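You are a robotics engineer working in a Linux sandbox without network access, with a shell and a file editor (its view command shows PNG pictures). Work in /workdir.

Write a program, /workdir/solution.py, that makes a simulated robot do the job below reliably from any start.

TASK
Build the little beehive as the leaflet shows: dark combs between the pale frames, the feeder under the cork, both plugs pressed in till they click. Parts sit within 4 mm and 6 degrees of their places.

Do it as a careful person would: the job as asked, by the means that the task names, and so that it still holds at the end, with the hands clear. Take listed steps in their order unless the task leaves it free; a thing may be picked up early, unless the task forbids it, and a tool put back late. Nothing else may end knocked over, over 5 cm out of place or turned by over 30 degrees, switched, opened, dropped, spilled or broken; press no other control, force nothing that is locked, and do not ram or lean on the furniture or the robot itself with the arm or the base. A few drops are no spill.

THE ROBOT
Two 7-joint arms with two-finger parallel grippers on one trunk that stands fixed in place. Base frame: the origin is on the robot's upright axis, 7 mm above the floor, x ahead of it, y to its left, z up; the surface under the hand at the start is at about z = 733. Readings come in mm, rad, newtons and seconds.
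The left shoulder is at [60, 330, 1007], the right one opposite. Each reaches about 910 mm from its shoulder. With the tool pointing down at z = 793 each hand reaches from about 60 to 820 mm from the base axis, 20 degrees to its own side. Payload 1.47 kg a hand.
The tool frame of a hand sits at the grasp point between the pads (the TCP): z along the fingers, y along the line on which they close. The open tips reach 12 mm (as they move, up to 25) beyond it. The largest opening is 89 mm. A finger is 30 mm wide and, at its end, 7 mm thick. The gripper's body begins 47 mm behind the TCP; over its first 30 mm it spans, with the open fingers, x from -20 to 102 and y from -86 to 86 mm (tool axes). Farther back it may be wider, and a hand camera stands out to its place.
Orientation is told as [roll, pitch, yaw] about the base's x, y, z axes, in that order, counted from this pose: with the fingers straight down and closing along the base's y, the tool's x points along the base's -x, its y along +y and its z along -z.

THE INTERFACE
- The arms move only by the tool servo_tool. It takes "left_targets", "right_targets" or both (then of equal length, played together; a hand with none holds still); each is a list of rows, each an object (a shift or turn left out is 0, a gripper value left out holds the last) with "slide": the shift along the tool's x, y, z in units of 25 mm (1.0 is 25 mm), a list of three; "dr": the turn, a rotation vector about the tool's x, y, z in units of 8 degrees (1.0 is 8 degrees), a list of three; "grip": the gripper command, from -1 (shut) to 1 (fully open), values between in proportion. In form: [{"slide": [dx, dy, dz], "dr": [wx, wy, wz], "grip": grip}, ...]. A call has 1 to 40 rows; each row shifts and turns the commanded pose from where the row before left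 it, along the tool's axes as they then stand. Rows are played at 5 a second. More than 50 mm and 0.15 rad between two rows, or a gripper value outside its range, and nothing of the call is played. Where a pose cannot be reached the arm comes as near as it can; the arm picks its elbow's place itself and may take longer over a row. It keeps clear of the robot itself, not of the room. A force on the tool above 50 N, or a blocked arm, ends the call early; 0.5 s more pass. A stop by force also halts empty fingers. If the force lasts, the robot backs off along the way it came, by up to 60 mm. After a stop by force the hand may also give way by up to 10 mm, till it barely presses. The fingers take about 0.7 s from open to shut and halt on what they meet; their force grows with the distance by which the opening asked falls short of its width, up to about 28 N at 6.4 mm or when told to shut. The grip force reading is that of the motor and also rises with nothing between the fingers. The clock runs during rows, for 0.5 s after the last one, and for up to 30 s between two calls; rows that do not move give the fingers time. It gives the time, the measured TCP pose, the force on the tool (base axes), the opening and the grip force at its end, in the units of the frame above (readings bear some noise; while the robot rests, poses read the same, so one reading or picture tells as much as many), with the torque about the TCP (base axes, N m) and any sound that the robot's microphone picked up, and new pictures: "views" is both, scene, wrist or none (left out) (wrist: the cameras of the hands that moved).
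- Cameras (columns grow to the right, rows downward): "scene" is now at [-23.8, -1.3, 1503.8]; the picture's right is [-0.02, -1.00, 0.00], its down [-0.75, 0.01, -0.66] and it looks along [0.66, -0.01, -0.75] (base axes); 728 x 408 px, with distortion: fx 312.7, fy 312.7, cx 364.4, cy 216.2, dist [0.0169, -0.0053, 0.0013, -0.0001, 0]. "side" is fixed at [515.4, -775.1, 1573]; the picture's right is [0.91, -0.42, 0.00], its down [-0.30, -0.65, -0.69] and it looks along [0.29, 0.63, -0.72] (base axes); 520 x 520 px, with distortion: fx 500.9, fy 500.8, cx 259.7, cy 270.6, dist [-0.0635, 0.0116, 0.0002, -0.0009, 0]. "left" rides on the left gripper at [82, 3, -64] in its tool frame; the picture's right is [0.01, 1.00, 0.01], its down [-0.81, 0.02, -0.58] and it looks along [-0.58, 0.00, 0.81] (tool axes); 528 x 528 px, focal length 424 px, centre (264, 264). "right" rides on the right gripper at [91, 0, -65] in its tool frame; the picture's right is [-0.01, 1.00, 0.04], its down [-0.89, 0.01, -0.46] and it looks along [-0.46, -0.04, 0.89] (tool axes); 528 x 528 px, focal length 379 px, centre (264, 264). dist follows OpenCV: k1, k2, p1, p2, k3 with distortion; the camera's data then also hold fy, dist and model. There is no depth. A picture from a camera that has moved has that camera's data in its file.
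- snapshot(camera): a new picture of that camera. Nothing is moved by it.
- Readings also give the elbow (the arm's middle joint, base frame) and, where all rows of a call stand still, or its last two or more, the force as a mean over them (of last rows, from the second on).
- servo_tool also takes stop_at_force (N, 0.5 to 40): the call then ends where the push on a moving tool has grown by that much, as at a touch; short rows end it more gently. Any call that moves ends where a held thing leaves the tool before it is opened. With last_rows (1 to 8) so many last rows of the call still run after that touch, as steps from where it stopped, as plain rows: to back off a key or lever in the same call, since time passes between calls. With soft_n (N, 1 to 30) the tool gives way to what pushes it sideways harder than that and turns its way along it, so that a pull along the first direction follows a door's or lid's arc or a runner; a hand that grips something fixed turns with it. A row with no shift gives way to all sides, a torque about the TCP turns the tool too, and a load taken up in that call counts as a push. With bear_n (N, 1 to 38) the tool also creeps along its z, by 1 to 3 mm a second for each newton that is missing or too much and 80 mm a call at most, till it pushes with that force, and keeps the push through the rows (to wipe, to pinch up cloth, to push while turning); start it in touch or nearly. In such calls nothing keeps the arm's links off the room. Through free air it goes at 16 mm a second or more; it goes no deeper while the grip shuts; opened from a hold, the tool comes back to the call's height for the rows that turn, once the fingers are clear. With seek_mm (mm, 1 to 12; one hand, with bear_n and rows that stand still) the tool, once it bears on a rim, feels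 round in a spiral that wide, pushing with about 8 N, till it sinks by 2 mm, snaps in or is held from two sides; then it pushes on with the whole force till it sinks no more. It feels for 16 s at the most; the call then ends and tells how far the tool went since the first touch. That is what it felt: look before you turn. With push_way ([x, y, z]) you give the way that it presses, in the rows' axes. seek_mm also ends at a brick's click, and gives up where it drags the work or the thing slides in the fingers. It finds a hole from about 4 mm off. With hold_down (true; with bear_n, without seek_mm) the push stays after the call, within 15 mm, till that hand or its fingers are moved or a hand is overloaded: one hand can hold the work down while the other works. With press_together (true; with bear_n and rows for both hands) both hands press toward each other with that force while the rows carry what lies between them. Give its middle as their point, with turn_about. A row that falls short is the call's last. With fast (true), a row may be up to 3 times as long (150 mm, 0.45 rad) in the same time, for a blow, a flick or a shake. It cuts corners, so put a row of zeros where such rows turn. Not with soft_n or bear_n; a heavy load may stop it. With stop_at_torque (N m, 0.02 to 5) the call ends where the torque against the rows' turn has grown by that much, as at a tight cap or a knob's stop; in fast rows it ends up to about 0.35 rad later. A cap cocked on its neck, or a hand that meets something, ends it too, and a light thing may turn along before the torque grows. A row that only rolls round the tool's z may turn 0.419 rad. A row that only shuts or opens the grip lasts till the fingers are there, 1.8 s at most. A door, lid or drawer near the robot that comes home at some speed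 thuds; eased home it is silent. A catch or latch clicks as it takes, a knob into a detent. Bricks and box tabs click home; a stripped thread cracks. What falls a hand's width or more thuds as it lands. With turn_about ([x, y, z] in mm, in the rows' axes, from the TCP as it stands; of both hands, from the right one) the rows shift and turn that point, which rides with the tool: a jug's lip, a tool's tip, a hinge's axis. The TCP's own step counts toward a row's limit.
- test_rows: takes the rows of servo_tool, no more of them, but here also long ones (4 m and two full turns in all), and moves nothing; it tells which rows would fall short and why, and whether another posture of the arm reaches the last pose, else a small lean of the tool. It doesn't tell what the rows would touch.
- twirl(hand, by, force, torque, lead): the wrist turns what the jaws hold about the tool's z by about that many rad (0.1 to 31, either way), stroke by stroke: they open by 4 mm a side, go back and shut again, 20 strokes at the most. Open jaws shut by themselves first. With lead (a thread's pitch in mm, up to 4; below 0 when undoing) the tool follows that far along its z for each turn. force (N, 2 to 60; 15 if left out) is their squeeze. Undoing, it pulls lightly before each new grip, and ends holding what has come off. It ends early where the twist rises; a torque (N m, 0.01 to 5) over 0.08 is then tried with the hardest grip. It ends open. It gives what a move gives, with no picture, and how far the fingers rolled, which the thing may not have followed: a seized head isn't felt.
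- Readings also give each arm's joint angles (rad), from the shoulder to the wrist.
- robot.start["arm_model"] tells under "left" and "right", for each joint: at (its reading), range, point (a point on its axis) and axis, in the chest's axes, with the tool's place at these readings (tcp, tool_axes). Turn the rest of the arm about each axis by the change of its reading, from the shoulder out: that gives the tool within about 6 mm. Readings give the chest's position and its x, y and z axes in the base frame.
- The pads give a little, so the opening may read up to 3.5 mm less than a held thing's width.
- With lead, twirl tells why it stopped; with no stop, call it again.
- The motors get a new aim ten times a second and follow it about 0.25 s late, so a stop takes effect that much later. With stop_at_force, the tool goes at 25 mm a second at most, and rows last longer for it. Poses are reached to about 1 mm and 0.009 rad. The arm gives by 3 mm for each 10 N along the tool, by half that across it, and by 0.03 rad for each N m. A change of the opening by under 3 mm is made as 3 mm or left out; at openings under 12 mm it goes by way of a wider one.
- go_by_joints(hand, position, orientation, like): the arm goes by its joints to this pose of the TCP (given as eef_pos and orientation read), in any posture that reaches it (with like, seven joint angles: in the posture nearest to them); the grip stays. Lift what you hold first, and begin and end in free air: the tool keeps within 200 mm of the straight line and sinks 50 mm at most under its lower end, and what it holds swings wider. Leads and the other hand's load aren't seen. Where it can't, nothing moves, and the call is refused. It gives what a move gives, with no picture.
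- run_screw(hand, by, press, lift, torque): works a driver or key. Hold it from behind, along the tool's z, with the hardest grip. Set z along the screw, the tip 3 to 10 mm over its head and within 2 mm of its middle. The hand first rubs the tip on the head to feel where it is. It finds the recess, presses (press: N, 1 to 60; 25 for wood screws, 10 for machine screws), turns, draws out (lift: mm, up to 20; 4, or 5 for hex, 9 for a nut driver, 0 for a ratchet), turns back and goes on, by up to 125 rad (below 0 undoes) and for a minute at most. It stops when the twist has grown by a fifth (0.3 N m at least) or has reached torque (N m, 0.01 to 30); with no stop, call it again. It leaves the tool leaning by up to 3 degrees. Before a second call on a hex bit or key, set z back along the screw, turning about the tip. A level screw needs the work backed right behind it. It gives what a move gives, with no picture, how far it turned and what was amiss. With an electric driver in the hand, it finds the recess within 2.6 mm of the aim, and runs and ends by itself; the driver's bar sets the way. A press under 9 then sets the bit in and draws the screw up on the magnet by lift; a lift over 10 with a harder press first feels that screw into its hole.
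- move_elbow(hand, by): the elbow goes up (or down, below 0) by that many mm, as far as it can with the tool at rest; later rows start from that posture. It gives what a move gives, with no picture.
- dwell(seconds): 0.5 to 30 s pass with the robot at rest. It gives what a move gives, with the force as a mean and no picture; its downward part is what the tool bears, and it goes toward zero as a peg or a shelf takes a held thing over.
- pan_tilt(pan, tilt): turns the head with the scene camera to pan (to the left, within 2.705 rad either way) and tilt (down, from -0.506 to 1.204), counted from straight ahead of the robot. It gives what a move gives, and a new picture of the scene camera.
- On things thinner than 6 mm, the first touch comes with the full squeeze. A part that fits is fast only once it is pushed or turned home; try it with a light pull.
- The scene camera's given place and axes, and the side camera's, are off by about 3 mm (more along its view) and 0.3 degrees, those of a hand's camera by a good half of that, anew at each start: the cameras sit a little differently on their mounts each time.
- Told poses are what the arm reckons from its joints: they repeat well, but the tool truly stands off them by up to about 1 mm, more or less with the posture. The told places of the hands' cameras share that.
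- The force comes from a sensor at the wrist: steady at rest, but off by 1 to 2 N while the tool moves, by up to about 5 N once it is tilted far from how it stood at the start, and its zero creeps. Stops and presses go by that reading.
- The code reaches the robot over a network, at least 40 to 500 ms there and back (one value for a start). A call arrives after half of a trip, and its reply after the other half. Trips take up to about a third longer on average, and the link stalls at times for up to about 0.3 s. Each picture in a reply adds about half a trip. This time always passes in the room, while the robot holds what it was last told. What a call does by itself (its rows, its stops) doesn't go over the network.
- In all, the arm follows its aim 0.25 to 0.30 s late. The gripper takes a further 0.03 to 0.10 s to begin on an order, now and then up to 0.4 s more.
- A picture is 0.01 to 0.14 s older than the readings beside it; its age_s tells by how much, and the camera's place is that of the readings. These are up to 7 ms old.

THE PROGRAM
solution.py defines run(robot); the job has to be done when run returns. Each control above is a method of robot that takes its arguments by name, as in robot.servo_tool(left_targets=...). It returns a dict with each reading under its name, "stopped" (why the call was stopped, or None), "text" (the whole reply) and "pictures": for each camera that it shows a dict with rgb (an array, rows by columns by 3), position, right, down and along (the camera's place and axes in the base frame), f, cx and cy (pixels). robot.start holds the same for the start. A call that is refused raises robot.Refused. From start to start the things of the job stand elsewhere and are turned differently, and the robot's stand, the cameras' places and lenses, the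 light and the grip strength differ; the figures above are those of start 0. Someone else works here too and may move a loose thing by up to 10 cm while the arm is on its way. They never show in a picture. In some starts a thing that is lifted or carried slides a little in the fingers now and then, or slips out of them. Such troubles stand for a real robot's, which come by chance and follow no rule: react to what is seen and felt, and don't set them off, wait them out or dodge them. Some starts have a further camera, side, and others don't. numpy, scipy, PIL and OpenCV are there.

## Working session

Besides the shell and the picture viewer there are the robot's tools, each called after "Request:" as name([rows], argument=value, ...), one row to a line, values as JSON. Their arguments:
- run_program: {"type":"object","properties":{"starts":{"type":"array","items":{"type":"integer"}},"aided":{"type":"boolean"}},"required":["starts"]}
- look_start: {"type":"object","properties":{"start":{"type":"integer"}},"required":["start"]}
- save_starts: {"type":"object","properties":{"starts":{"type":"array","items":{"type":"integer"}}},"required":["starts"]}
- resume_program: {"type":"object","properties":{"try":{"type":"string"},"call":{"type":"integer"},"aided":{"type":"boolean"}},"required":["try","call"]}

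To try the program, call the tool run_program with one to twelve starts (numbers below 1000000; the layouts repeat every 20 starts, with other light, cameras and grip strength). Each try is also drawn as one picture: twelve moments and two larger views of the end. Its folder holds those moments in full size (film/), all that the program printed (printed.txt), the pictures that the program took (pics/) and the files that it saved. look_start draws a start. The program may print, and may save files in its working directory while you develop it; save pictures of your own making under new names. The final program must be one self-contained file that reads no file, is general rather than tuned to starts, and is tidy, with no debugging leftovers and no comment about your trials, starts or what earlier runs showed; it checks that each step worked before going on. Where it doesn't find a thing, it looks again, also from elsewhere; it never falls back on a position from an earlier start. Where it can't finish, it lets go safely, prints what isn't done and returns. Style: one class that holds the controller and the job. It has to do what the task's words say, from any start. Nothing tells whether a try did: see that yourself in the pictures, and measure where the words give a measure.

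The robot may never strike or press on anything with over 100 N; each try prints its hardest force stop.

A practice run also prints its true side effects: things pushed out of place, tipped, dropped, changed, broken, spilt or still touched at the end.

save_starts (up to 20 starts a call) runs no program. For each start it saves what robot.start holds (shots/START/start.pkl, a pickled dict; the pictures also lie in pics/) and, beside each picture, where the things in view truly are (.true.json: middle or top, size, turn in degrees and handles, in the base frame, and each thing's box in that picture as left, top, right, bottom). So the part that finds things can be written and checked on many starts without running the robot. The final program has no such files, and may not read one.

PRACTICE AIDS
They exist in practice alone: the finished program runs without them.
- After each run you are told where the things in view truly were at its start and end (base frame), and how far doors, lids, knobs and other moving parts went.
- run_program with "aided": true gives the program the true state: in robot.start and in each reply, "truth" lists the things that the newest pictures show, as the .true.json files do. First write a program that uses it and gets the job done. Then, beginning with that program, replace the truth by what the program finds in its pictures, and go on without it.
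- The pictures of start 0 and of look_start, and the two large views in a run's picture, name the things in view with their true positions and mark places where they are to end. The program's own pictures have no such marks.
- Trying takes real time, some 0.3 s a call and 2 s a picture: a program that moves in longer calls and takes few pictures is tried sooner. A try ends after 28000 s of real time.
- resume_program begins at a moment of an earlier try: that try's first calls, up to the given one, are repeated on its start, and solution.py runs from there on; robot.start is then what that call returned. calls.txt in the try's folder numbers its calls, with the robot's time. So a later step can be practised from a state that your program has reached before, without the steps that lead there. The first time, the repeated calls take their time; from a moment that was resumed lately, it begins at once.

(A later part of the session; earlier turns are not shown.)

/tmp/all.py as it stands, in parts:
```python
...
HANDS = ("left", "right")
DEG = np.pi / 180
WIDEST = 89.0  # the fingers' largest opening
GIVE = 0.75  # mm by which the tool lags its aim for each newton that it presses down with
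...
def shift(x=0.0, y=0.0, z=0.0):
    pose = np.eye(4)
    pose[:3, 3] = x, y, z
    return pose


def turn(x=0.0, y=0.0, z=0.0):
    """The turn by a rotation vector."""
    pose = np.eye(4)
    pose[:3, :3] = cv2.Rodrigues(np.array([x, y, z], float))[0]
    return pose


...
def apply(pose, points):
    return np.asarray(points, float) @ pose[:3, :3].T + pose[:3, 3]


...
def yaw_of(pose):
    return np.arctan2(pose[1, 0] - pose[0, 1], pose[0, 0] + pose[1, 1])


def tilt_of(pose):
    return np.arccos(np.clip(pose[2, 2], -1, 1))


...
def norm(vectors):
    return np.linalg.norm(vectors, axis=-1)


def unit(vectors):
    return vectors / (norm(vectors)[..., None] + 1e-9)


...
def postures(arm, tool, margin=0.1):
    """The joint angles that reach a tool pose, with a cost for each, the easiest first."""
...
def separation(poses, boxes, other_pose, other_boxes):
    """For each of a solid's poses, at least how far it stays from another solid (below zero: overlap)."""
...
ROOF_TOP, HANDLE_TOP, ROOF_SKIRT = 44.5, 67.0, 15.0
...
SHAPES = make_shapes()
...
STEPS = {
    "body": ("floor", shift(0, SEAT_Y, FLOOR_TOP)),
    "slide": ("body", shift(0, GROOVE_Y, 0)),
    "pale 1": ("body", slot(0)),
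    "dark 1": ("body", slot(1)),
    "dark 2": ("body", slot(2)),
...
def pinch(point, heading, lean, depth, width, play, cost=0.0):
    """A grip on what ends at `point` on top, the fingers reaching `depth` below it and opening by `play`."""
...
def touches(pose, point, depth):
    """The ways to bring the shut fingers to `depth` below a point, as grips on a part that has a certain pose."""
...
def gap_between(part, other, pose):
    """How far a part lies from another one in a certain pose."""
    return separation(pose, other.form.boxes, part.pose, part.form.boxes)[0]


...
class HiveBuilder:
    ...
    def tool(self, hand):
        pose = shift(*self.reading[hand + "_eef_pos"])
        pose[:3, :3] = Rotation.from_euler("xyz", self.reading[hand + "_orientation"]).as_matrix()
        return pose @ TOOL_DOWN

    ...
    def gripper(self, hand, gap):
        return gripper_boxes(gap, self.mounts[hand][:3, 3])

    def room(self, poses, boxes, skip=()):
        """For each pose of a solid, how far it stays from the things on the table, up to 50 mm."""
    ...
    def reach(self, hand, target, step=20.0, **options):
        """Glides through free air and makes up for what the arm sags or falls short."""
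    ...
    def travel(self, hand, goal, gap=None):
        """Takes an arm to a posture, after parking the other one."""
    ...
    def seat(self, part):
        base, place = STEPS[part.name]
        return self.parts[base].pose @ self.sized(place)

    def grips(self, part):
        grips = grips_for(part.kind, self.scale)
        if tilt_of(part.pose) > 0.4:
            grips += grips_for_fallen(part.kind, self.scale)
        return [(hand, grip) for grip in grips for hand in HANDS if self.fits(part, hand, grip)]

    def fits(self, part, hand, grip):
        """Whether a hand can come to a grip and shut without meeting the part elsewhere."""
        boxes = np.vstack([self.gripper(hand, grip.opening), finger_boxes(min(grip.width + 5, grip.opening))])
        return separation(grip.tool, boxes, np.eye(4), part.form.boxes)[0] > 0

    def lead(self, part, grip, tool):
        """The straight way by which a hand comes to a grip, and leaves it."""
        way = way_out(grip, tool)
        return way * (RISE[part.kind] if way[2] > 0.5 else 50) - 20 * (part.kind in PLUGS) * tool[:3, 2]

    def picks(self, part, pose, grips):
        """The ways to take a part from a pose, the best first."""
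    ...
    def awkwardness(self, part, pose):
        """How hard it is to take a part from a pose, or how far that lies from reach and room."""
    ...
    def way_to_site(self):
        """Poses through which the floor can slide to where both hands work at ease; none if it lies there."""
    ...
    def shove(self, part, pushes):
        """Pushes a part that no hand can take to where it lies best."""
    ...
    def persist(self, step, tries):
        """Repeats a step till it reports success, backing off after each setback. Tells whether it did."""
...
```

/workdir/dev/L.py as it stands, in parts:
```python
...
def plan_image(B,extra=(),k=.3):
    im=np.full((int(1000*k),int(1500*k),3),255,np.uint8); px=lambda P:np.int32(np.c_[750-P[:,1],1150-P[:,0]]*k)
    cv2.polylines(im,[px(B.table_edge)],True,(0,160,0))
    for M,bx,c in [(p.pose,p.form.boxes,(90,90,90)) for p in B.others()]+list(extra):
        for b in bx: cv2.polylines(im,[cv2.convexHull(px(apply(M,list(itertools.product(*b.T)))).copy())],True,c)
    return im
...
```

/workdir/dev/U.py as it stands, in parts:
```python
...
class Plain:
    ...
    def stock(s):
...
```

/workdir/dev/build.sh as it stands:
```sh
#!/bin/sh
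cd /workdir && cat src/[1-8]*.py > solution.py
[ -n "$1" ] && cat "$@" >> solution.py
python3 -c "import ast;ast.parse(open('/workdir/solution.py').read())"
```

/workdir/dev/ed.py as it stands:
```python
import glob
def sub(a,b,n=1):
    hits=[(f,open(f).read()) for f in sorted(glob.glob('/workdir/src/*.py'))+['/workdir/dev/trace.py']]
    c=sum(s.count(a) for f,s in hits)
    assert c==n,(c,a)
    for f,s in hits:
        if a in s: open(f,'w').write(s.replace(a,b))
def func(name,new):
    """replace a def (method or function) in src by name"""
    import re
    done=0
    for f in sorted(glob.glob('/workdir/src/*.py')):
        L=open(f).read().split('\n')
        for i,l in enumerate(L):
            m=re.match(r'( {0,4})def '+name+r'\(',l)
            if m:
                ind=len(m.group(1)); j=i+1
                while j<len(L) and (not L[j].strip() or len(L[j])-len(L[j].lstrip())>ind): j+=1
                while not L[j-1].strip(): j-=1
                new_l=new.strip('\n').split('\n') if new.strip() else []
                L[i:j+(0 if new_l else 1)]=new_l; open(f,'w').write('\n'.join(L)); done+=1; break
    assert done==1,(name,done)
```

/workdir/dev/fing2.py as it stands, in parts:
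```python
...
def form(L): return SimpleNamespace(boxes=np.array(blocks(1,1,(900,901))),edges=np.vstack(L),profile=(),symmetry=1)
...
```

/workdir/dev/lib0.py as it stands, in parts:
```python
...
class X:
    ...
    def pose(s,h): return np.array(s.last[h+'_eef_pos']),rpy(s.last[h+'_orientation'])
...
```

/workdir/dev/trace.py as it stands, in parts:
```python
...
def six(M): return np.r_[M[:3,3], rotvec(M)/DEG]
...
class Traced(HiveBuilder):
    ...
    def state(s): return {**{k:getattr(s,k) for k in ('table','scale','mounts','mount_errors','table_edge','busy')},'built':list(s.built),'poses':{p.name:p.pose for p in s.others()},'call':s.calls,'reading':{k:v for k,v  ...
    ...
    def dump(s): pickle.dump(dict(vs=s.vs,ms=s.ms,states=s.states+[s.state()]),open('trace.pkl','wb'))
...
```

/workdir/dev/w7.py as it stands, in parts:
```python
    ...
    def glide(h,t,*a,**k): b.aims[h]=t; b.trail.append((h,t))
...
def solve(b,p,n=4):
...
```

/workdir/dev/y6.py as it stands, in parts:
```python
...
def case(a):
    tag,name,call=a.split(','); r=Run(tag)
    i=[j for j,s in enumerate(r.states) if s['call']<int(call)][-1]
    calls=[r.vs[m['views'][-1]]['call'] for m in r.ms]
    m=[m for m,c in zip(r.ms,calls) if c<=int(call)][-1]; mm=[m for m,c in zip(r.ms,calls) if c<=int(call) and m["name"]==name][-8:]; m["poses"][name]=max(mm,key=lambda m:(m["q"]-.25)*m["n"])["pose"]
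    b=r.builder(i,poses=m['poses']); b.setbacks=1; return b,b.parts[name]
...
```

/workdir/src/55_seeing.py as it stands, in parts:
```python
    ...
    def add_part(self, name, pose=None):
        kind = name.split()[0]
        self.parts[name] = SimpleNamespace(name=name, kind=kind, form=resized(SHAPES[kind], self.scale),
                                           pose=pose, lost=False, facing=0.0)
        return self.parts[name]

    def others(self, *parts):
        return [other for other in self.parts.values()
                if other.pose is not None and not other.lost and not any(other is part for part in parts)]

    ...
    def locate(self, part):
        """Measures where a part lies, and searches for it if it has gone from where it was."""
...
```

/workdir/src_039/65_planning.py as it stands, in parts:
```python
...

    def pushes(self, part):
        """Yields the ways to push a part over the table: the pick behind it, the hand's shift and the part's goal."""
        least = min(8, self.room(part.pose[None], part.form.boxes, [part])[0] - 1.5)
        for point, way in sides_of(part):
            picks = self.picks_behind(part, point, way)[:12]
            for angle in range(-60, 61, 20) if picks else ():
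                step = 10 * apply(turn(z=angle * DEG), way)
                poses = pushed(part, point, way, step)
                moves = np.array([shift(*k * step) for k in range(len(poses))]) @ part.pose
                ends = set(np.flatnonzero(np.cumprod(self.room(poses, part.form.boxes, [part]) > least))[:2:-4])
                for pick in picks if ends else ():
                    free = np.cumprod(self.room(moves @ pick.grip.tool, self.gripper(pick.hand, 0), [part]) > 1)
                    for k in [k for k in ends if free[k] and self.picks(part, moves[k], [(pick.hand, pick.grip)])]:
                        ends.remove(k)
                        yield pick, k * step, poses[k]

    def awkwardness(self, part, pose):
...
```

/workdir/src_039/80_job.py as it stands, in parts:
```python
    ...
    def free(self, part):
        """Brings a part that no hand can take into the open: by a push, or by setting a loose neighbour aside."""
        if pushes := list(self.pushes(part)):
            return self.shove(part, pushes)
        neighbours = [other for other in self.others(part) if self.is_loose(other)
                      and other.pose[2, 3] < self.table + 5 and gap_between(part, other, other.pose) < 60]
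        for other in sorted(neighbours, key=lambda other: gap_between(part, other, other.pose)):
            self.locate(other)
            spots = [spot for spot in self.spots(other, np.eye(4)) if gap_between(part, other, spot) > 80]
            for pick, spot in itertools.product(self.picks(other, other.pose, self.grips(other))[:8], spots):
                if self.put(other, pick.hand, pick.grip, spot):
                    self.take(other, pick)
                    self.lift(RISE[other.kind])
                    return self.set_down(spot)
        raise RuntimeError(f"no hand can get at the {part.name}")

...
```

```bash
cd /workdir && cat dev/mc.py; cat dev/y6.py; sed -n '1,93p' src/60_moving.py; sed -n '/^def postures/,$p' src/20_arm.py | head -60
```

```text
from w7 import *
import L
L.grips_for=_g if False else L.grips_for
kind=sys.argv[1]
for seed in map(int,sys.argv[2:]):
    rng=np.random.default_rng(seed); lay=seed%20; b=stock(lay); st=b.way_to_site()
    if st: b.parts['floor'].pose=st[-1]
    name=kind if kind!='frame' else ['pale 1','dark 1','dark 2','dark 3','pale 2','feeder'][rng.integers(6)]
    for n in STEPS:
        if n==name: break
        b.parts[n].pose=b.seat(b.parts[n]); b.built.append(n)
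    p=b.parts[name]; a,c=p.pose[:2,3].copy(),b.seat(p)[:2,3]; rests=rests_of(p)[1:] if kind!='frame' else [shift(z=9.5*b.scale)@turn(y=np.pi/2)@shift(z=-50)]
    while True:
        xy=a+(c-a)*rng.uniform(0,.8)+rng.normal(size=2)*45; T=flat(*xy,b.table,rng.uniform(0,7))@rests[rng.integers(len(rests))]
        if b.room(T[None],p.form.boxes,[p])[0]>0 and b.inland(T[:3,3])>40: break
    p.pose=T; b.setbacks=1; t=time.time(); o=solve(b,p,3)
    print(seed,name,f'tilt {tilt_of(T)/DEG:.0f} room {b.room(T[None],p.form.boxes,[p])[0]:.0f}','OK' if ' pick ' in o[-1] else 'FAIL',len(o)-1,'' if ' pick ' in o[-1] else o,f'{time.time()-t:.0f}s',flush=True)
    if ' pick ' not in o[-1]: p.pose=T; pickle.dump((lay,name,b.built,{q.name:q.pose for q in b.others()}),open(f'/tmp/mc_{kind}{seed}.pkl','wb'))
from w7 import *
def case(a):
    tag,name,call=a.split(','); r=Run(tag)
    i=[j for j,s in enumerate(r.states) if s['call']<int(call)][-1]
    calls=[r.vs[m['views'][-1]]['call'] for m in r.ms]
    m=[m for m,c in zip(r.ms,calls) if c<=int(call)][-1]; mm=[m for m,c in zip(r.ms,calls) if c<=int(call) and m["name"]==name][-8:]; m["poses"][name]=max(mm,key=lambda m:(m["q"]-.25)*m["n"])["pose"]
    b=r.builder(i,poses=m['poses']); b.setbacks=1; return b,b.parts[name]
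if __name__=='__main__':
  b,p=case(sys.argv[1]); G=b.grips(p); print(len(G),len(b.picks(p,p.pose,G)),p.pose[2,:3],b.table)
  out=[]
  for h,g in G:
    T=p.pose@g.tool
    if T[2,2]<0.2 and lowest(T,b.gripper(h,g.opening))>b.table:
        R={o.name:separation(T,b.gripper(h,g.opening),o.pose,o.form.boxes)[0] for o in b.others(p)}; n=min(R,key=R.get)
        k=np.argmin([separation(T,x[None],b.parts[n].pose,b.parts[n].form.boxes)[0] for x in b.gripper(h,g.opening)])
        out.append((round(R[n],1),n,k,h,g.tool[:3,3],round(180-tilt_of(T)/DEG),len(postures(b.arms[h],T)[0])))
  for o in sorted(out,key=lambda o:-o[0])[:8]: print(*o)

    # ------------------------------------------------------------ keeping clear

    def gripper(self, hand, gap):
        return gripper_boxes(gap, self.mounts[hand][:3, 3])

    def room(self, poses, boxes, skip=()):
        """For each pose of a solid, how far it stays from the things on the table, up to 50 mm."""
        room = np.full(len(poses), 50.0)
        for other in self.others(*skip):
            near = separation(poses, bounds(boxes)[None], other.pose, bounds(other.form.boxes)[None]) < room
            if near.any():
                room[near] = np.minimum(room[near], separation(poses[near], boxes, other.pose, other.form.boxes))
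        return room

    def clearance(self, hand, joints, gap, skip=(), load=None):
        """For rows of joint angles, how far the arm, its gripper and its load stay from everything."""
        tools, balls = forward(self.arms[hand], joints)
        skip = (*skip, load.part) if load else skip
        fixed = np.array([[(170, -2000, 0), (2000, 2000, self.table)], [(-200, -230, 0), (125, 230, 1700)]])
        solids = [(other.pose, bounds(other.form.boxes)[None]) for other in self.others(*skip)]
        solids.append((np.eye(4), np.array([fixed[0], [(-200, -110, 0), (100, 110, 1700)]])))
        rooms = [np.min(distance(balls, *solid) - ARM_BALLS, axis=1) for solid in solids]
        moving = [(tools, self.gripper(hand, gap))]
        for poses, boxes in moving + ([(tools @ load.pose, load.part.form.boxes)] if load else []):
            rooms += [self.room(poses, boxes, skip), separation(poses, boxes, np.eye(4), fixed)]
        return np.min(rooms, axis=0)

    def routes(self, hand, goal):
        """Yields ways through joint space to a posture that keep clear, the shortest first."""
        arm, start = self.arms[hand], self.joints(hand)

        def raised(joints):
            tool = forward(arm, joints)[0][0]
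            inward = (arm.shoulder - tool[:3, 3])[:2]
            found = [[], [np.maximum(joints - [0, 0.2, 0, 0, 0, 0.2, 0], arm.limits[:, 0] + 0.1)]]
            for back, up in ((0, 70), (20, 140), (60, 110), (120, 170), (60, 240)):
                options, costs = postures(arm, shift(*inward * back / norm(inward), up) @ tool)
                if len(options):
                    found.append([options[np.argmin(norm(options - joints) + 0.2 * costs)]])
            return found

        def keeps_clear(stops, margin):
            path = np.vstack([np.linspace(a, b, 3 + int(np.abs(b - a).max() / 0.035))
                              for a, b in zip(stops, stops[1:])])
            places = forward(arm, path)[0][:, :3, 3]
            room = self.clearance(hand, path, self.gap(hand), load=self.held)
            needed = [min(room[end] - 2, 0.6 * room[end]) + 0.1 * norm(places - places[end]) for end in (0, -1)]
            return np.all(room >= np.minimum(np.min(needed, axis=0), margin))

        ways = []
        for first, last in itertools.product(raised(start), raised(goal)):
            middle = (([start] + first)[-1] + (last + [goal])[0]) / 2
            ways.append(np.array([start, *first, *last, goal]))
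            for swing, share in itertools.product((0, -0.7, 0.7), (0.5, 1)):
                folded = np.r_[middle[0] + swing, 0.1, 0, 1.55, 0, 1.45, middle[6]]
                ways.append(np.array([start, *first, middle + share * (folded - middle), *last, goal]))
        ways.sort(key=lambda stops: np.sum(norm(np.diff(stops, axis=0) * [1.5, 2, 1, 1, 0.7, 0.7, 0.3]) + 0.15))
        return ([stop for pair in zip(stops, stops[1:]) for stop in legs(arm, *pair)]
                for margin in (28, 12) for stops in ways if keeps_clear(stops, margin))

    def low_path(self, goal):
        """Tool poses that carry the held part to a posture steadily and no higher than needed; or None."""
        held = self.held
        arm, joints = self.arms[held.hand], self.joints(held.hand)
        start, (middle, end) = self.aims[held.hand], forward(arm, [(joints + goal) / 2, goal])[0]
        halfway = between(start, end, 0.5)
        if apart(halfway, middle)[1] > np.pi / 2:
            halfway[:2, :3] *= -1
        moving = ((np.eye(4), self.gripper(held.hand, held.width)), (held.pose, bounds(held.part.form.boxes)[None]))
        levels, found = min(start[2, 3], end[2, 3]) + np.arange(0, 330, 15), []
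        for bow in (0, 1, 2):
            via = shift(*bow * (middle - halfway)[:2, 3]) @ halfway
            path = np.array([start, *steps_between(start, via, 26), *steps_between(via, end, 26)])
            ladder = np.repeat([path], len(levels), axis=0)
            ladder[..., 2, 3] = levels[:, None]
            tight = False
            for pose, boxes in moving:
                tight |= self.room(ladder.reshape(-1, 4, 4) @ pose, boxes, [held.part]).reshape(len(levels), -1) < 22
                tight |= lowest(ladder @ pose, boxes) < self.table + 22
            heights = np.max(np.where(tight, levels[:, None] + 15, levels[0]), axis=0)
            heights[[0, -1]] = path[[0, -1], 2, 3]
            order = np.arange(len(path))
            path[:, 2, 3] = np.max(heights - 18 * np.abs(order - order[:, None]), axis=1)
            path = [*steps_between(start, path[0], 20), *path[1:], *steps_between(path[-1], end, 20)]
            angles = follow(arm, joints, path)
            if (np.all(np.abs(angles - arm.limits.mean(axis=1)) < np.ptp(arm.limits, axis=1) / 2 - 0.08)
                    and np.abs(np.diff(angles, axis=0)).max() < 0.3
                    and np.abs(forward(arm, angles)[0] - path).max() < 2
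                    and self.clearance(held.hand, angles, held.width, load=held).min() > 3):
                found.append((np.sum(heights - levels[0] + 100), path))
        return min(found, key=lambda item: item[0], default=(0, None))[1]

def postures(arm, tool, margin=0.1):
    """The joint angles that reach a tool pose, with a cost for each, the easiest first."""
    q7 = np.tile(np.arange(-3.0, 3.0, 0.025), 2)
    branch = np.repeat([1, -1], len(q7) // 2)
    frame6 = tool[:3, :3] @ arm.tool.T @ spin(2, -q7)
    reach = tool[:3, 3] - frame6 @ arm.hand - arm.shoulder
    upper, fore = norm(arm.upper), norm(arm.fore)
    cosine = (norm(reach) ** 2 - upper ** 2 - fore ** 2) / (2 * upper * fore)
    bend = np.arccos(np.clip(cosine, -1, 1))
    q4 = bend + np.arctan2(arm.upper[0], arm.upper[2]) - np.arctan2(arm.fore[0], arm.fore[2])
    in4 = spin(1, -q4) @ arm.upper + arm.fore
    in6 = np.einsum("nij,ni->nj", frame6, reach)
    ratio = in4[:, 2] / np.hypot(in6[:, 0], in6[:, 2])
    q6 = branch * np.arccos(np.clip(ratio, -1, 1)) - np.arctan2(in6[:, 0], in6[:, 2])
    in5 = np.einsum("nij,nj->ni", spin(1, q6), in6)
    q5 = np.arctan2(0, in4[:, 0]) - np.arctan2(in5[:, 1], in5[:, 0])
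    frame3 = frame6 @ spin(1, -q6) @ spin(2, -q5) @ spin(1, -q4)
    q1 = np.arctan2(frame3[:, 1, 2], frame3[:, 0, 2])
    q2 = np.arccos(np.clip(frame3[:, 2, 2], -1, 1))
    q3 = np.arctan2(frame3[:, 2, 1], -frame3[:, 2, 0])
    back = np.abs(q3) > np.pi / 2
    q1, q2, q3 = q1 + np.pi * back, np.where(back, -q2, q2), q3 + np.pi * back
    joints = wrap(np.stack([q1, q2, q3, q4, q5, q6, q7], axis=1)) * arm.signs
    room = np.minimum(joints - arm.limits[:, 0], arm.limits[:, 1] - joints).min(axis=1)
    swivel = np.arcsin(np.clip(frame3[:, 2, 1], -1, 1))
    level = np.cross([0, 0, 1], reach)
    elbow_up = np.sum(frame3[:, :, 1] * level, axis=1) / norm(level)
    cost = (swivel ** 2 + 2 * (1 - elbow_up) + 0.25 * joints[:, 4] ** 2 + 0.15 * joints[:, 2] ** 2
            + 12 * np.maximum(0.45 - room, 0) ** 2 + 6 * np.maximum(0.7 - bend, 0) ** 2)
    good = np.flatnonzero((bend > 2 * margin) & (np.abs(ratio) < 1) & (room > margin) & (elbow_up > 0.2))
    order = good[np.argsort(cost[good])]
    return joints[order], cost[order]


def legs(arm, start, end):
    """Postures that cut a move by the joints into legs so straight that the robot seeks no way of its own."""
    places = forward(arm, np.linspace(start, end, 11))[0][:, :3, 3]
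    chord = np.linspace(places[0], places[-1], 11)
    if norm(places - chord).max() < 130 and places[:, 2].min() > chord[:, 2].min() - 30:
        return [end]
    return legs(arm, start, (start + end) / 2) + legs(arm, (start + end) / 2, end)


def follow(arm, joints, tools):
    """The postures in which an arm passes through tool poses by the least change of its joints."""
    path = []
    for tool in tools:
        for _ in range(2):
            poses = forward(arm, joints + 1e-4 * np.eye(8, 7, -1))[0]
            errors = np.c_[(tool - poses)[:, :3, 3] / 300,
                           Rotation.from_matrix((tool @ inverse(poses))[:, :3, :3]).as_rotvec()]
            slopes = (errors[0] - errors[1:]) / 1e-4
            joints = joints + slopes @ np.linalg.solve(slopes.T @ slopes + 1e-3 * np.eye(6), errors[0])
        path.append(joints)
```

```bash
cd /workdir && cat dev/w7.py | cut -c1-250; cat > dev/u5.py <<'EOF'
from y6 import *
b,p=case('041_start176,roof,479'); print(six(p.pose),b.scale, six(b.parts['leaflet'].pose), gap_between(p,b.parts['leaflet'],b.parts['leaflet'].pose)); s=b.scale
for x,hd,w in [(0,0,17.6),(-20,0,17.6),(20,0,17.6),(0,90,89.2)]:
  for back in (0,180):
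    o=[]
    for lean in (-12,0,15,25,35,45,55,62,70,78):
        g=pinch((x,0,HANDLE_TOP*s),hd+back,lean,20*s,w*s,min(22,WIDEST-w*s)); T=p.pose@g.tool; h='left'
        J=postures(b.arms[h],T)[0]
        if len(J):
            R={q.name:separation(T,b.gripper(h,g.opening),q.pose,q.form.boxes)[0] for q in b.others(p)}; n=min(R,key=R.get)
            o.append((lean,bool(b.fits(p,h,g)),n,round(R[n])))
    print(x,hd+back,o)
cv2.imwrite('/tmp/p.png',plan_image(b,[],.4))
EOF
dev/py u5.py
cat > dev/mv.py <<'EOF'
from w7 import *
# "someone" moves: share of displaced poses with a plan
name=sys.argv[1]; bad=0; N=0
for lay in map(int,sys.argv[2:]):
    b=stock(lay); st=b.way_to_site()
    if st: b.parts['floor'].pose=st[-1]
    for n in STEPS:
        if n==name: break
        b.parts[n].pose=b.seat(b.parts[n]); b.built.append(n)
    p=b.parts[name]; P=p.pose.copy(); b.setbacks=1; o=''
    for a in range(0,360,30):
        T=shift(75*np.cos(a*DEG),75*np.sin(a*DEG))@P
        if b.room(T[None],p.form.boxes,[p])[0]<0: o+='_'; continue
        p.pose=T; ok=len(b.picks(p,T,b.grips(p)))>0; o+='.' if ok else 'X'; N+=1; bad+=not ok
        if not ok: pickle.dump((lay,name,b.built,{q.name:q.pose for q in b.others()}),open(f'/tmp/mv_{name}{lay}_{a}.pkl','wb'))
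    if 'X' in o: print(name,lay,o,P[:2,3].round(),round(yaw_of(P)/DEG),round(b.scale,3),flush=True)
print(name,bad,'of',N)
EOF
(for n in roof crown; do dev/py mv.py $n $(seq 0 19); done > /tmp/a.txt 2>&1 &  for n in body cork; do dev/py mv.py $n $(seq 0 19); done > /tmp/b.txt 2>&1; wait); cat /tmp/a.txt /tmp/b.txt
```

```text
from L import *
def fake(b):
    b.travel=b.servo=b.set_gap=b.bear=lambda *a,**k:None
    b.aims={h:np.eye(4) for h in HANDS}; b.trail=[]
    def glide(h,t,*a,**k): b.aims[h]=t; b.trail.append((h,t))
    b.glide=b.reach=glide; b.tool=lambda h:b.aims[h]
_g=grips_for
import L; L.grips_for=lambda k,s:[g for g in _g(k,s) if g.width<70]
def solve(b,p,n=4):
    fake(b); out=[]
    for _ in range(n):
        t=time.time(); pick,spot=b.plan(p); c=apply(p.pose,bounds(p.form.boxes).mean(0)); at=f'({c[0]:.0f},{c[1]:.0f},{yaw_of(p.pose)/DEG:.0f})'
        if pick: out.append(at+f' pick {pick.hand} {pick.cost:.1f} w{pick.grip.width:.0f} lean {180-tilt_of(p.pose@pick.grip.tool)/DEG:.0f} {spot is None}'); break
        try: b.free(p)
        except RuntimeError as e: out.append(at+str(e)); break
        h,T=b.trail[-5]; out.append(at+f' shove {h[0]} from {T[:3,3].round()} lean {180-tilt_of(T)/DEG:.0f} {time.time()-t:.0f}s')
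    return out
if __name__=='__main__':
  for s in sys.argv[1:]:
    if s=='f':
        r=Run('027_start65'); b=r.builder(); print(s,*solve(b,b.parts['pale 2']),flush=True); continue
    b=stock(s); st=b.way_to_site()
    if st: b.parts['floor'].pose=st[-1]
    for n in list(STEPS)[:-1]: b.parts[n].pose=b.seat(b.parts[n]); b.built.append(n)
    print(s,round(b.scale,3),*solve(b,b.parts['roof']),flush=True)
[961.39 167.23 731.25  -0.34   0.24  67.43] 0.9682909445998292 [1020.    -80.    731.26   -7.33  -59.69  -12.69] 31.363255300352336
0 0 []
0 180 []
-20 0 []
-20 180 []
20 0 []
20 180 []
0 90 []
0 270 []
roof 2 XXX..____..X [729. 373.] 101 0.944
roof 3 __X...__..._ [780. 280.] 103 0.94
roof 8 XXX.____.XXX [820. 271.] 67 0.962
roof 11 _XXXXXXXXXX_ [868. 218.] 76 0.973
roof 14 XXX......XXX [776. 319.] 81 0.999
roof 15 XXXXXXXXX___ [928. 287.] 102 0.965
roof 16 XXXX____XXXX [898. 208.] 67 0.968
roof 17 __XXXXXXXX__ [886. 393.] 111 0.936
roof 18 XX...___...X [760. 448.] 81 0.945
roof 55 of 151
crown 8 ___...___X._ [ 880. -113.] -80 0.962
crown 16 __X....__.__ [ 880. -126.] -109 0.968
crown 17 XX____....XX [822. 146.] -177 0.936
crown 6 of 128
body 0 XX.._____..X [ 940. -321.] -149 0.933
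body 5 XX_______... [ 915. -236.] 15 0.934
body 6 X____......X [ 930. -174.] -68 0.997
body 7 XX...___.... [ 923. -296.] -65 0.96
body 8 X________..X [ 892. -364.] 90 0.962
body 17 XXX..___..XX [ 927. -344.] -88 0.936
body 18 XXX._____..X [ 915. -223.] -70 0.945
body 20 of 138
cork 17 __X....__... [720. 381.] 0 0.936
cork 1 of 177
```

```bash
cd /workdir && sed -i '/^_g=grips_for/d; /^import L; L.grips_for=lambda/d' dev/w7.py && sed -i '/L.grips_for=_g/d' dev/mc.py; rm /tmp/mv_roof*; dev/py mv.py roof $(seq 0 19); grep -il resum dev/*; sed -n '126,200p' src/60_moving.py; sed -n '476,482p' runs/041_start176/calls.txt; grep -n "def pointing" -A5 src/*.py
```

```text
roof 14 XXX......XXX [776. 319.] 81 0.999
roof 15 XXX......___ [928. 287.] 102 0.965
roof 16 XXX.____..XX [898. 208.] 67 0.968
roof 14 of 151
    def sweep(self, hand, poses, **options):
        """Moves the tool through poses, one a row. Gives why it stopped early, if it did."""
        changes = inverse([self.aims[hand], *poses[:-1]]) @ poses
        rows = [dict(slide=(change[:3, 3] / 25).tolist(), dr=(rotvec(change) / (8 * DEG)).tolist())
                for change in changes]
        for first in range(0, len(rows), 40):
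            stopped = self.servo(hand, rows[first:first + 40], poses[:first + 40][-1], **options)
            if stopped:
                return stopped
        return None

    def glide(self, hand, target, step=20.0, **options):
        """Moves the tool on a straight line, by `step` mm a row."""
        return self.sweep(hand, steps_between(self.aims[hand], target, step), **options)

    def reach(self, hand, target, step=20.0, **options):
        """Glides through free air and makes up for what the arm sags or falls short."""
        before = self.force(hand)
        for _ in range(2):
            stopped = self.glide(hand, target, step, **options)
            length, angle = apart(self.tool(hand), target)
            if stopped and length > 2.5:
                self.balked.append(target)
                raise RuntimeError("the hand met something on its way")
            if stopped or length < 1.4 and angle < 0.009 or norm(self.force(hand) - before) > 2.5:
                return
            self.aims[hand] = self.tool(hand)
        if length > 4 or angle > 0.03:
            raise RuntimeError("the arm fell short of its aim")

    def bear(self, hand, force):
        """Presses straight down, giving way to all sides. The aim then lies deeper by what the arm gives."""
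        stopped = self.servo(hand, [{}] * 12, None, bear_n=force, soft_n=2, push_way=(-self.aims[hand][2, :3]).tolist())
        if not stopped:
            self.aims[hand] = shift(z=-GIVE * force) @ self.aims[hand]

    def set_gap(self, hand, gap):
        grip = float(np.clip(2 * gap / WIDEST - 1, -1, 1))
        self.servo(hand, [dict(grip=grip)] * 2, self.aims[hand])

    def go(self, hand, joints):
        """Moves an arm by its joints. Tells whether it took about the posture that was asked."""
        tool = forward(self.arms[hand], joints)[0][0]
        angles = Rotation.from_matrix((tool @ TOOL_DOWN)[:3, :3]).as_euler("xyz")
        reply = self.robot.go_by_joints(hand=hand, position=tool[:3, 3].tolist(), orientation=angles.tolist(),
                                        like=joints.tolist())
        if self.note(reply, hand, tool):
            raise RuntimeError("the arm was stopped on its way")
        return np.abs(self.joints(hand) - joints).max() < 0.5

    def travel(self, hand, goal, gap=None):
        """Takes an arm to a posture, after parking the other one."""
        if self.busy not in (None, hand):
            self.park(self.busy)
        self.busy = hand
        if gap is not None:
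            self.set_gap(hand, gap)
        for attempt in range(7):
            stops = next(itertools.islice(self.routes(hand, goal), attempt * (attempt + 1) // 2, None), None)
            with contextlib.suppress(self.robot.Refused):
                if stops and all(self.go(hand, joints) for joints in stops[:-1]):
                    self.go(hand, goal)
                    return
        raise LookupError("the arm found no free way")

    def park(self, hand):
        side = 1 if hand == "left" else -1
        self.travel(hand, postures(self.arms[hand], shift(215, side * 520, 1130) @ pointing(side * 10 * DEG))[0][0])
        self.busy = None

476 800.1 s go_by_joints
477 800.3 s snapshot
478 802.7 s go_by_joints
479 802.9 s snapshot
480 811.5 s servo_tool
481 814.8 s go_by_joints
482 817.9 s servo_tool
src/10_geometry.py:100:def pointing(heading, lean=0.0):
src/10_geometry.py-101-    """Tool axes with the camera on the side of `heading` and the fingers leaning out that way."""
src/10_geometry.py-102-    return turn(z=heading + np.pi) @ turn(y=lean) @ TOOL_DOWN
src/10_geometry.py-103-
src/10_geometry.py-104-grep: dev/stock: Is a directory
```

```bash
cd /workdir && cat > dev/mv2.py <<'EOF'
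from w7 import *
def load(f):
    lay,name,built,poses=pickle.load(open(f,'rb')); b=stock(lay); b.built=built; b.setbacks=1
    for n,P in poses.items(): b.parts[n].pose=P
    return b,b.parts[name]
if __name__=='__main__':
  for f in sys.argv[1:]:
    b,p=load(f); t=time.time(); o=solve(b,p,4); ok=' pick ' in o[-1]
    print(f[8:-4],'OK' if ok else 'FAIL',len(o)-1,[x.split(')')[0][1:] for x in o],o[-1].split(' pick ')[1] if ok else '',f'{time.time()-t:.0f}s',flush=True)
EOF
nohup dev/py mv2.py /tmp/mv_roof*.pkl /tmp/mv_crown*.pkl /tmp/mv_cork*.pkl > /tmp/a.txt 2>&1 &
nohup dev/py mv2.py /tmp/mv_body*.pkl > /tmp/b.txt 2>&1 &
cat > dev/mkres.py <<'EOF'
# mkres.py run,name,call -> dev/state.py : restore(b) for resume experiments
from y6 import *
import base64
b,p=case(sys.argv[1]); st={k:getattr(b,k) for k in ('table','scale','mounts','mount_errors','table_edge','busy','built','arms')}
blob=base64.b64encode(pickle.dumps((st,{q.name:q.pose for q in b.others()}))).decode()
open('/workdir/dev/state.py','w').write(f'''
import base64
def restore(robot):
    global make_arm
    st,poses=pickle.loads(base64.b64decode("{blob}"))
    make_arm=lambda *a: None; robot.start.setdefault("arm_model",dict(left=0,right=0))
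    if "left_eef_pos" not in robot.start: robot.start.update(robot.dwell(seconds=0.5))
    b=Traced(robot); b.__dict__.update(st)
    for n,P in poses.items(): b.add_part(n,P)
    b.parts["leaflet"].form=SHAPES["leaflet"]
    return b
''')
EOF
dev/py mkres.py 041_start176,roof,479
cat > dev/exp_drag.py <<'EOF'
def run(robot):
    b=restore(robot); p=b.parts['roof']; h='left'; b.busy=h
    try:
      for force in (5,10,20):
        b.locate(p); before=p.pose
        u=unit((b.arms[h].shoulder-p.pose[:3,3])*[1,1,0]); point=apply(p.pose,ROOF_TOP*b.scale*Z)+65*u
        pick=b.picks(p,p.pose,[(h,t) for t in touches(p.pose,point,0)])[0]; tool=p.pose@pick.grip.tool
        b.travel(h,pick.joints,0); b.reach(h,shift(z=8)@tool,10); b.glide(h,shift(z=-12)@tool,2,stop_at_force=3)
        b.glide(h,shift(*40*u)@b.aims[h],4,bear_n=force,push_way=(-b.aims[h][2,:3]).tolist()); F=b.force(h)
        b.aims[h]=b.tool(h); b.glide(h,shift(z=50)@b.aims[h],10)
        b.locate(p); print(force,'lean',180-tilt_of(tool)/DEG,'F',F,'moved',p.pose[:3,3]-before[:3,3],(yaw_of(p.pose)-yaw_of(before))/DEG)
    except Exception: print(traceback.format_exc()[-600:])
EOF
sh dev/build.sh dev/trace.py dev/state.py dev/exp_drag.py
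```

```text
(no output)
```

Request:
resume_program(try="041_start176", call=478)

```text
start 176: the program ran to its end; ended at 959 s after 93 calls; force stops 0; side effects: none; picture: runs/042_start176/film.png
truly, at the start (base frame, mm): hive floor middle [634.0, -109.0, 745.0], turned 166.0 degrees; yellow hive body middle [889.0, -407.0, 788.0], turned 170.0 degrees; pale wax frame middle [622.0, -475.0, 794.0], turned -105.0 degrees; dark comb frame middle [678.0, -262.0, 794.0], turned -105.0 degrees; dark comb frame middle [633.0, -432.0, 794.0], turned -105.0 degrees; dark comb frame middle [644.0, -390.0, 794.0], turned -105.0 degrees; pale wax frame middle [655.0, -347.0, 794.0], turned -105.0 degrees; green feeder middle [667.0, -304.0, 794.0], turned -105.0 degrees; crown board middle [879.0, -128.0, 741.0], turned -109.0 degrees; blue entrance slide middle [717.0, 168.0, 759.0], turned -105.0 degrees; zinc hive roof middle [898.0, 206.0, 764.0], turned -113.0 degrees; cork bung middle [617.0, 62.0, 740.0], turned 84.0 degrees; red cell plug middle [694.0, 70.0, 743.0], turned 0.0 degrees
truly, at the end (base frame, mm): hive floor middle [481.0, -61.0, 745.0], turned 166.0 degrees; yellow hive body middle [477.0, -71.0, 810.0], turned 166.0 degrees; pale wax frame middle [427.0, -64.0, 812.0], turned -14.0 degrees; dark comb frame middle [525.0, -88.0, 812.0], turned -14.0 degrees; dark comb frame middle [460.0, -71.0, 812.0], turned -14.0 degrees; dark comb frame middle [493.0, -80.0, 812.0], turned -14.0 degrees; pale wax frame middle [558.0, -95.0, 812.0], turned -14.0 degrees; green feeder middle [396.0, -55.0, 812.0], turned 166.0 degrees; crown board middle [476.0, -76.0, 871.0], turned 166.0 degrees; blue entrance slide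 middle [496.0, 2.0, 780.0], turned 166.0 degrees; zinc hive roof middle [909.0, 167.0, 764.0], turned -120.0 degrees; cork bung middle [395.0, -56.0, 870.0], turned 70.0 degrees; red cell plug middle [476.0, -76.0, 868.0], turned -14.0 degrees
5 lean 35.0 F [ 0.2  0.1 -0.6] moved [ 0.1 -0.3  0. ] 0.013660124724032812
10 lean 35.0 F [ 4.2 -0.6  9.4] moved [-24.   -0.5   0. ] -3.35693510058195
20 lean 35.0 F [ 6.5 -1.  18.5] moved [-29.4   1.1   0. ] -3.661794383093456
```

```bash
cd /workdir && cat /tmp/a.txt /tmp/b.txt | tr -d "'"
```

```text
roof14_0 OK 1 [851,319,81, 743,298,80] left 0.2 w18 lean 0 True 16s
roof14_270 OK 1 [776,244,81, 739,235,84] left 0.2 w18 lean 0 True 30s
roof14_30 OK 1 [841,356,81, 753,339,80] left 0.3 w18 lean 0 True 17s
roof14_300 OK 1 [813,254,81, 744,265,81] left 0.2 w18 lean 0 True 22s
roof14_330 OK 1 [841,281,81, 743,262,80] left 0.2 w18 lean 0 True 17s
roof14_60 OK 1 [813,384,81, 748,369,87] left 0.3 w18 lean 0 True 26s
roof15_0 FAIL 2 [1003,287,102, 1019,293,96, 1037,296,90]  13s
roof15_30 FAIL 2 [992,325,102, 1009,330,96, 1027,334,90]  15s
roof15_60 FAIL 3 [965,352,102, 971,324,109, 988,331,103, 1004,337,97]  25s
roof16_0 FAIL 3 [973,208,67, 987,241,59, 1006,271,50, 1020,296,48]  23s
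roof16_30 FAIL 3 [963,245,67, 969,273,65, 976,301,62, 991,291,68]  28s
roof16_300 OK 2 [935,143,67, 921,110,75, 830,-31,83] right 5.7 w86 lean 35 True 19s
roof16_330 FAIL 3 [963,170,67, 977,203,59, 996,234,50, 1014,267,47]  23s
roof16_60 OK 1 [935,273,67, 911,216,83] left 5.7 w86 lean 45 False 12s
crown16_60 OK 1 [917,-61,-109, 898,-103,-102] right 2.2 w11 lean 45 True 7s
crown17_0 OK 1 [897,146,-177, 677,133,-177] left 0.5 w11 lean 0 True 15s
crown17_30 OK 1 [887,183,-177, 712,113,-169] left 0.5 w11 lean 0 True 13s
crown17_300 OK 1 [860,81,-177, 716,120,177] left 0.5 w11 lean 0 True 29s
crown17_330 OK 1 [887,108,-177, 717,99,-177] left 0.5 w11 lean 0 True 18s
crown8_270 OK 1 [880,-188,-80, 875,-158,-80] right 1.5 w11 lean 35 True 10s
cork17_60 OK 1 [758,446,0, 744,368,0] left 0.5 w32 lean 0 True 9s
body0_0 OK 1 [1013,-317,-149, 925,-323,-162] right 2.0 w11 lean 35 True 36s
body0_30 OK 1 [1003,-279,-149, 924,-285,-161] right 2.1 w11 lean 35 True 41s
body0_330 OK 1 [1003,-354,-149, 932,-276,-166] right 1.6 w11 lean 45 True 41s
body17_0 OK 1 [997,-345,-88, 921,-326,-92] right 4.1 w11 lean 45 True 51s
body17_30 OK 1 [987,-307,-88, 921,-291,-92] right 4.0 w11 lean 45 True 54s
body17_300 OK 1 [960,-409,-88, 874,-388,-93] right 3.7 w11 lean 35 True 66s
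body17_330 OK 1 [987,-382,-88, 882,-356,-94] right 3.5 w11 lean 35 True 56s
body17_60 OK 1 [960,-280,-88, 887,-312,-90] right 4.1 w11 lean 35 True 59s
body18_0 OK 1 [985,-225,-70, 887,-230,-76] right 3.7 w12 lean 35 True 40s
body18_30 OK 1 [975,-187,-70, 887,-192,-75] right 3.9 w12 lean 35 True 45s
body18_330 OK 1 [975,-262,-70, 886,-273,-83] right 4.0 w12 lean 35 True 50s
body18_60 OK 1 [948,-160,-70, 881,-200,-83] right 3.8 w12 lean 35 True 50s
body5_0 OK 1 [991,-240,15, 884,-243,9] right 0.9 w11 lean 35 True 44s
body5_30 OK 1 [981,-203,15, 888,-248,5] right 1.0 w11 lean 35 True 36s
body6_0 OK 1 [1000,-176,-68, 804,-194,-77] right 0.7 w12 lean 0 True 41s
body6_330 OK 1 [990,-213,-68, 804,-231,-77] right 0.6 w12 lean 0 True 49s
body7_0 OK 1 [994,-298,-65, 885,-304,-62] right 1.9 w12 lean 35 True 45s
```

```bash
cd /workdir; grep -B1 -A1 bear runs/042_start176/log.txt | cut -c1-200; tail -3 /tmp/b.txt; cat > dev/e43.py <<'EOF'
from ed import *
sub('''        """Yields the ways to push a part over the table: the pick behind it, the hand's shift and the part's goal."""
        least = min(8, self.room(part.pose[None], part.form.boxes, [part])[0] - 1.5)
''','''        """Yields the ways to push a part by a side: the pick, the hand's shift, the part's goal and no press."""
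''')
sub("ends = set(np.flatnonzero(np.cumprod(self.room(poses, part.form.boxes, [part]) > least))[:2:-4])","ends = set(self.unblocked(part, poses)[:2:-4])")
sub('''                        yield pick, k * step, poses[k]
''','''                        yield pick, k * step, poses[k], 0

    def drags(self, part):
        """Yields the ways to draw the roof nearer by its top: the pick, the hand's shift, its goal and the press."""
        if part.kind != "roof" or tilt_of(part.pose) > 0.1 or part.pose[2, 3] > self.table + 5:
            return
        for heading in range(120, 241, 20):
            step = 10 * apply(turn(z=heading * DEG), X)
            point = apply(part.pose, ROOF_TOP * self.scale * Z) + 7 * self.scale * step
            grips = [way for way in itertools.product(HANDS, touches(part.pose, point, -2)) if self.fits(part, *way)]
            poses = np.array([shift(*k * step) for k in range(20)]) @ part.pose
            for pick, k in itertools.product(self.picks(part, part.pose, grips)[:1], self.unblocked(part, poses)[:2:-4]):
                if self.picks(part, poses[k], [(pick.hand, pick.grip)]):
                    yield pick, k * step, poses[k], 12
''')
sub('''    def pushes(self, part):
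''','''    def unblocked(self, part, poses):
        """The numbers of the poses through which a part slides before it meets something."""
        room = self.room(poses, part.form.boxes, [part])
        return np.flatnonzero(np.cumprod(room > min(8, room[0] - 1.5)))

    def pushes(self, part):
''')
func('shove','''    def shove(self, part, ways):
        """Slides a part that no hand can take to where it lies best."""
        pick, stroke, goal, press = ways[np.argmin([self.awkwardness(part, goal) + 0.2 * norm(stroke) + 3 * pick.cost
                                                    for pick, stroke, goal, _ in ways])]
        hand, tool = pick.hand, part.pose @ pick.grip.tool
        options = dict(bear_n=press, push_way=(-tool[2, :3]).tolist()) if press else dict(stop_at_force=20)
        self.travel(hand, pick.joints, 0)
        self.reach(hand, shift(z=4) @ tool, 4, stop_at_force=6)
        self.glide(hand, shift(z=-8) @ tool, 1.5, stop_at_force=3)
        self.glide(hand, shift(*stroke) @ self.aims[hand], 5, **options)
        part.pose = goal
        self.glide(hand, shift(*-4 * unit(stroke)) @ self.aims[hand], 2)
        self.glide(hand, shift(*self.lead(part, pick.grip, tool)) @ self.aims[hand], 10)
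''')
sub('''        if pushes := list(self.pushes(part)):
            return self.shove(part, pushes)
''','''        if ways := [*self.pushes(part), *self.drags(part)]:
            return self.shove(part, ways)
''')
sub("into the open: by a push, or by","into the open: by sliding it, or by")
EOF
dev/py e43.py; awk 'length>120' src/*.py; (dev/py mv2.py /tmp/mv_roof15*.pkl /tmp/mv_roof14_3*.pkl > /tmp/a.txt 2>&1 & dev/py mv2.py /tmp/mv_roof16*.pkl > /tmp/b.txt 2>&1; wait);  cat /tmp/a.txt /tmp/b.txt | tr -d "'"
```

```text
8    . sl [-11.5 0 16.4] stop3 at [891.9 179.2 803.5] F [0.6 -0.2 0] g 0.0 TOUCH off [0.9 0 14.1 0.2]
9    . sl [-32.2 -7.2 -22.6] bear5 at [852 185.9 794] F [0.2 0.1 -0.6] g 0.0 off [-0.5 -0.4 -9.5 0.2]
10    . sl [28.7 0 -41] at [851.5 186.6 843.8] F [0.3 0.1 -0.9] g 0.0 off [-0.5 0.7 -0.2 0.1]
--
23    . sl [-11.5 0 16.4] stop3 at [891.7 178.9 803.6] F [0.7 0 -0.1] g 0.0 TOUCH off [0.5 -0.1 14.2 0.3]
24    . sl [-32.2 -7.1 -22.6] bear10 at [856.7 185 803.4] F [4.2 -0.6 9.4] g 0.0 off [4.4 -1 -0.2 1.2]
25    . sl [29.6 -0.2 -40.3] at [852.2 186 840.3] F [-0.1 -0.1 -0.7] g 0.0 off [-4.5 1 -13.1 1.5]
--
62    . sl [-11.5 0 16.4] stop3 at [868 177.3 803.4] F [-0.2 -0.3 0.1] g 0.0 TOUCH off [0.3 -0.6 14 0.3]
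63    . sl [-32.2 -7.2 -22.6] bear20 at [837.9 183 803.3] F [6.5 -1 18.5] g 0.0 off [9.2 -1.6 -0.1 2.6]
64    . sl [30.5 0.5 -39.6] at [831.1 184.2 828.2] F [-0.2 -0.3 -0.7] g 0.0 off [-6.8 1.2 -25.1 2.6]
body6_0 OK 1 ['1000,-176,-68', '804,-194,-77'] right 0.7 w12 lean 0 True 41s
body6_330 OK 1 ['990,-213,-68', '804,-231,-77'] right 0.6 w12 lean 0 True 49s
body7_0 OK 1 ['994,-298,-65', '885,-304,-62'] right 1.9 w12 lean 35 True 45s
            for pick, k in itertools.product(self.picks(part, part.pose, grips)[:1], self.unblocked(part, poses)[:2:-4]):
roof15_0 OK 1 [1003,287,102, 824,352,102] left 4.6 w86 lean 15 True 10s
roof15_30 OK 1 [992,325,102, 814,390,102] left 4.4 w86 lean 15 True 14s
roof15_60 OK 1 [965,352,102, 815,352,102] left 4.4 w86 lean 15 True 19s
roof14_30 OK 1 [841,356,81, 747,322,81] left 0.2 w18 lean 0 True 36s
roof14_300 OK 1 [813,254,81, 743,254,81] left 0.3 w18 lean 0 True 31s
roof14_330 OK 1 [841,281,81, 751,281,81] left 0.3 w18 lean 0 True 23s
roof16_0 OK 1 [973,208,67, 851,163,67] left 5.2 w86 lean 25 True 15s
roof16_30 OK 1 [963,245,67, 840,142,67] left 4.9 w86 lean 25 True 18s
roof16_300 OK 1 [935,143,67, 790,21,67] right 1.5 w17 lean 35 True 19s
roof16_330 OK 1 [963,170,67, 817,48,67] right 2.9 w17 lean 55 True 14s
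roof16_60 OK 1 [935,273,67, 840,108,67] left 4.8 w86 lean 35 True 23s
body7_30 OK 1 [984,-260,-65, 884,-307,-65] right 2.4 w12 lean 35 True 65s
body8_0 OK 1 [972,-364,90, 902,-364,90] right 3.9 w12 lean 35 False 67s
```

```bash
cd /workdir && cat > dev/e44.py <<'EOF'
from ed import *
func('drags','''    def drags(self, part):
        """Yields the ways to draw the roof nearer by its top: the pick, the hand's shift, its goal and the press."""
        if part.kind != "roof" or tilt_of(part.pose) > 0.1 or part.pose[2, 3] > self.table + 5:
            return
        top = apply(part.pose, ROOF_TOP * self.scale * Z)
        for heading in range(120, 241, 20):
            way = apply(turn(z=heading * DEG), X)
            grips = [[(hand, touch) for touch in touches(part.pose, top + far * self.scale * way, -2)
                      for hand in HANDS if self.fits(part, hand, touch)] for far in (45, 70)]
            picks = self.picks(part, part.pose, grips[0]) or self.picks(part, part.pose, grips[1])
            poses = np.array([shift(*10 * k * way) for k in range(20)]) @ part.pose
            for pick, k in itertools.product(picks[:1], self.unblocked(part, poses)[:2:-4]):
                if self.picks(part, poses[k], [(pick.hand, pick.grip)]):
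                    yield pick, 10 * k * way, poses[k], 20
''')
sub('''        part.pose = goal
        self.glide(hand, shift(*-4''','''        part.pose, self.aims[hand] = goal, shift(z=-GIVE * press) @ self.aims[hand]
        self.glide(hand, shift(*-4''')
EOF
dev/py e44.py; awk 'length>120' src/*.py; grep -n "^GIVE\|GIVE =" src/*; cat > dev/exp_drag.py <<'EOF'
def run(robot):
    b=restore(robot); p=b.parts['roof']; b.busy='left'
    try: print(b.persist(functools.partial(b.add,p),6)); b.persist(b.stand_clear,4)
    except Exception: print(traceback.format_exc()[-600:])
EOF
sh dev/build.sh dev/trace.py dev/state.py dev/exp_drag.py;  nohup dev/py mv2.py /tmp/mv_roof1[56]*.pkl > /tmp/a.txt 2>&1 &
```

```text
src/10_geometry.py:20:GIVE = 0.75  # mm by which the tool lags its aim for each newton that it presses down with
```

Request:
resume_program(try="041_start176", call=478)

```text
start 176: the program ran to its end; ended at 887 s after 45 calls; force stops 0; side effects: none; picture: runs/043_start176/film.png
truly, at the start (base frame, mm): hive floor middle [634.0, -109.0, 745.0], turned 166.0 degrees; yellow hive body middle [889.0, -407.0, 788.0], turned 170.0 degrees; pale wax frame middle [622.0, -475.0, 794.0], turned -105.0 degrees; dark comb frame middle [678.0, -262.0, 794.0], turned -105.0 degrees; dark comb frame middle [633.0, -432.0, 794.0], turned -105.0 degrees; dark comb frame middle [644.0, -390.0, 794.0], turned -105.0 degrees; pale wax frame middle [655.0, -347.0, 794.0], turned -105.0 degrees; green feeder middle [667.0, -304.0, 794.0], turned -105.0 degrees; crown board middle [879.0, -128.0, 741.0], turned -109.0 degrees; blue entrance slide middle [717.0, 168.0, 759.0], turned -105.0 degrees; zinc hive roof middle [898.0, 206.0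, 764.0], turned -113.0 degrees; cork bung middle [617.0, 62.0, 740.0], turned 84.0 degrees; red cell plug middle [694.0, 70.0, 743.0], turned 0.0 degrees
truly, at the end (base frame, mm): hive floor middle [481.0, -61.0, 745.0], turned 166.0 degrees; yellow hive body middle [477.0, -71.0, 810.0], turned 166.0 degrees; crown board middle [476.0, -76.0, 871.0], turned 166.0 degrees; blue entrance slide middle [496.0, 2.0, 780.0], turned 166.0 degrees; zinc hive roof middle [477.0, -76.0, 884.0], turned 166.0 degrees; cork bung middle [395.0, -56.0, 870.0], turned 70.0 degrees; red cell plug middle [476.0, -76.0, 868.0], turned -14.0 degrees
True
```

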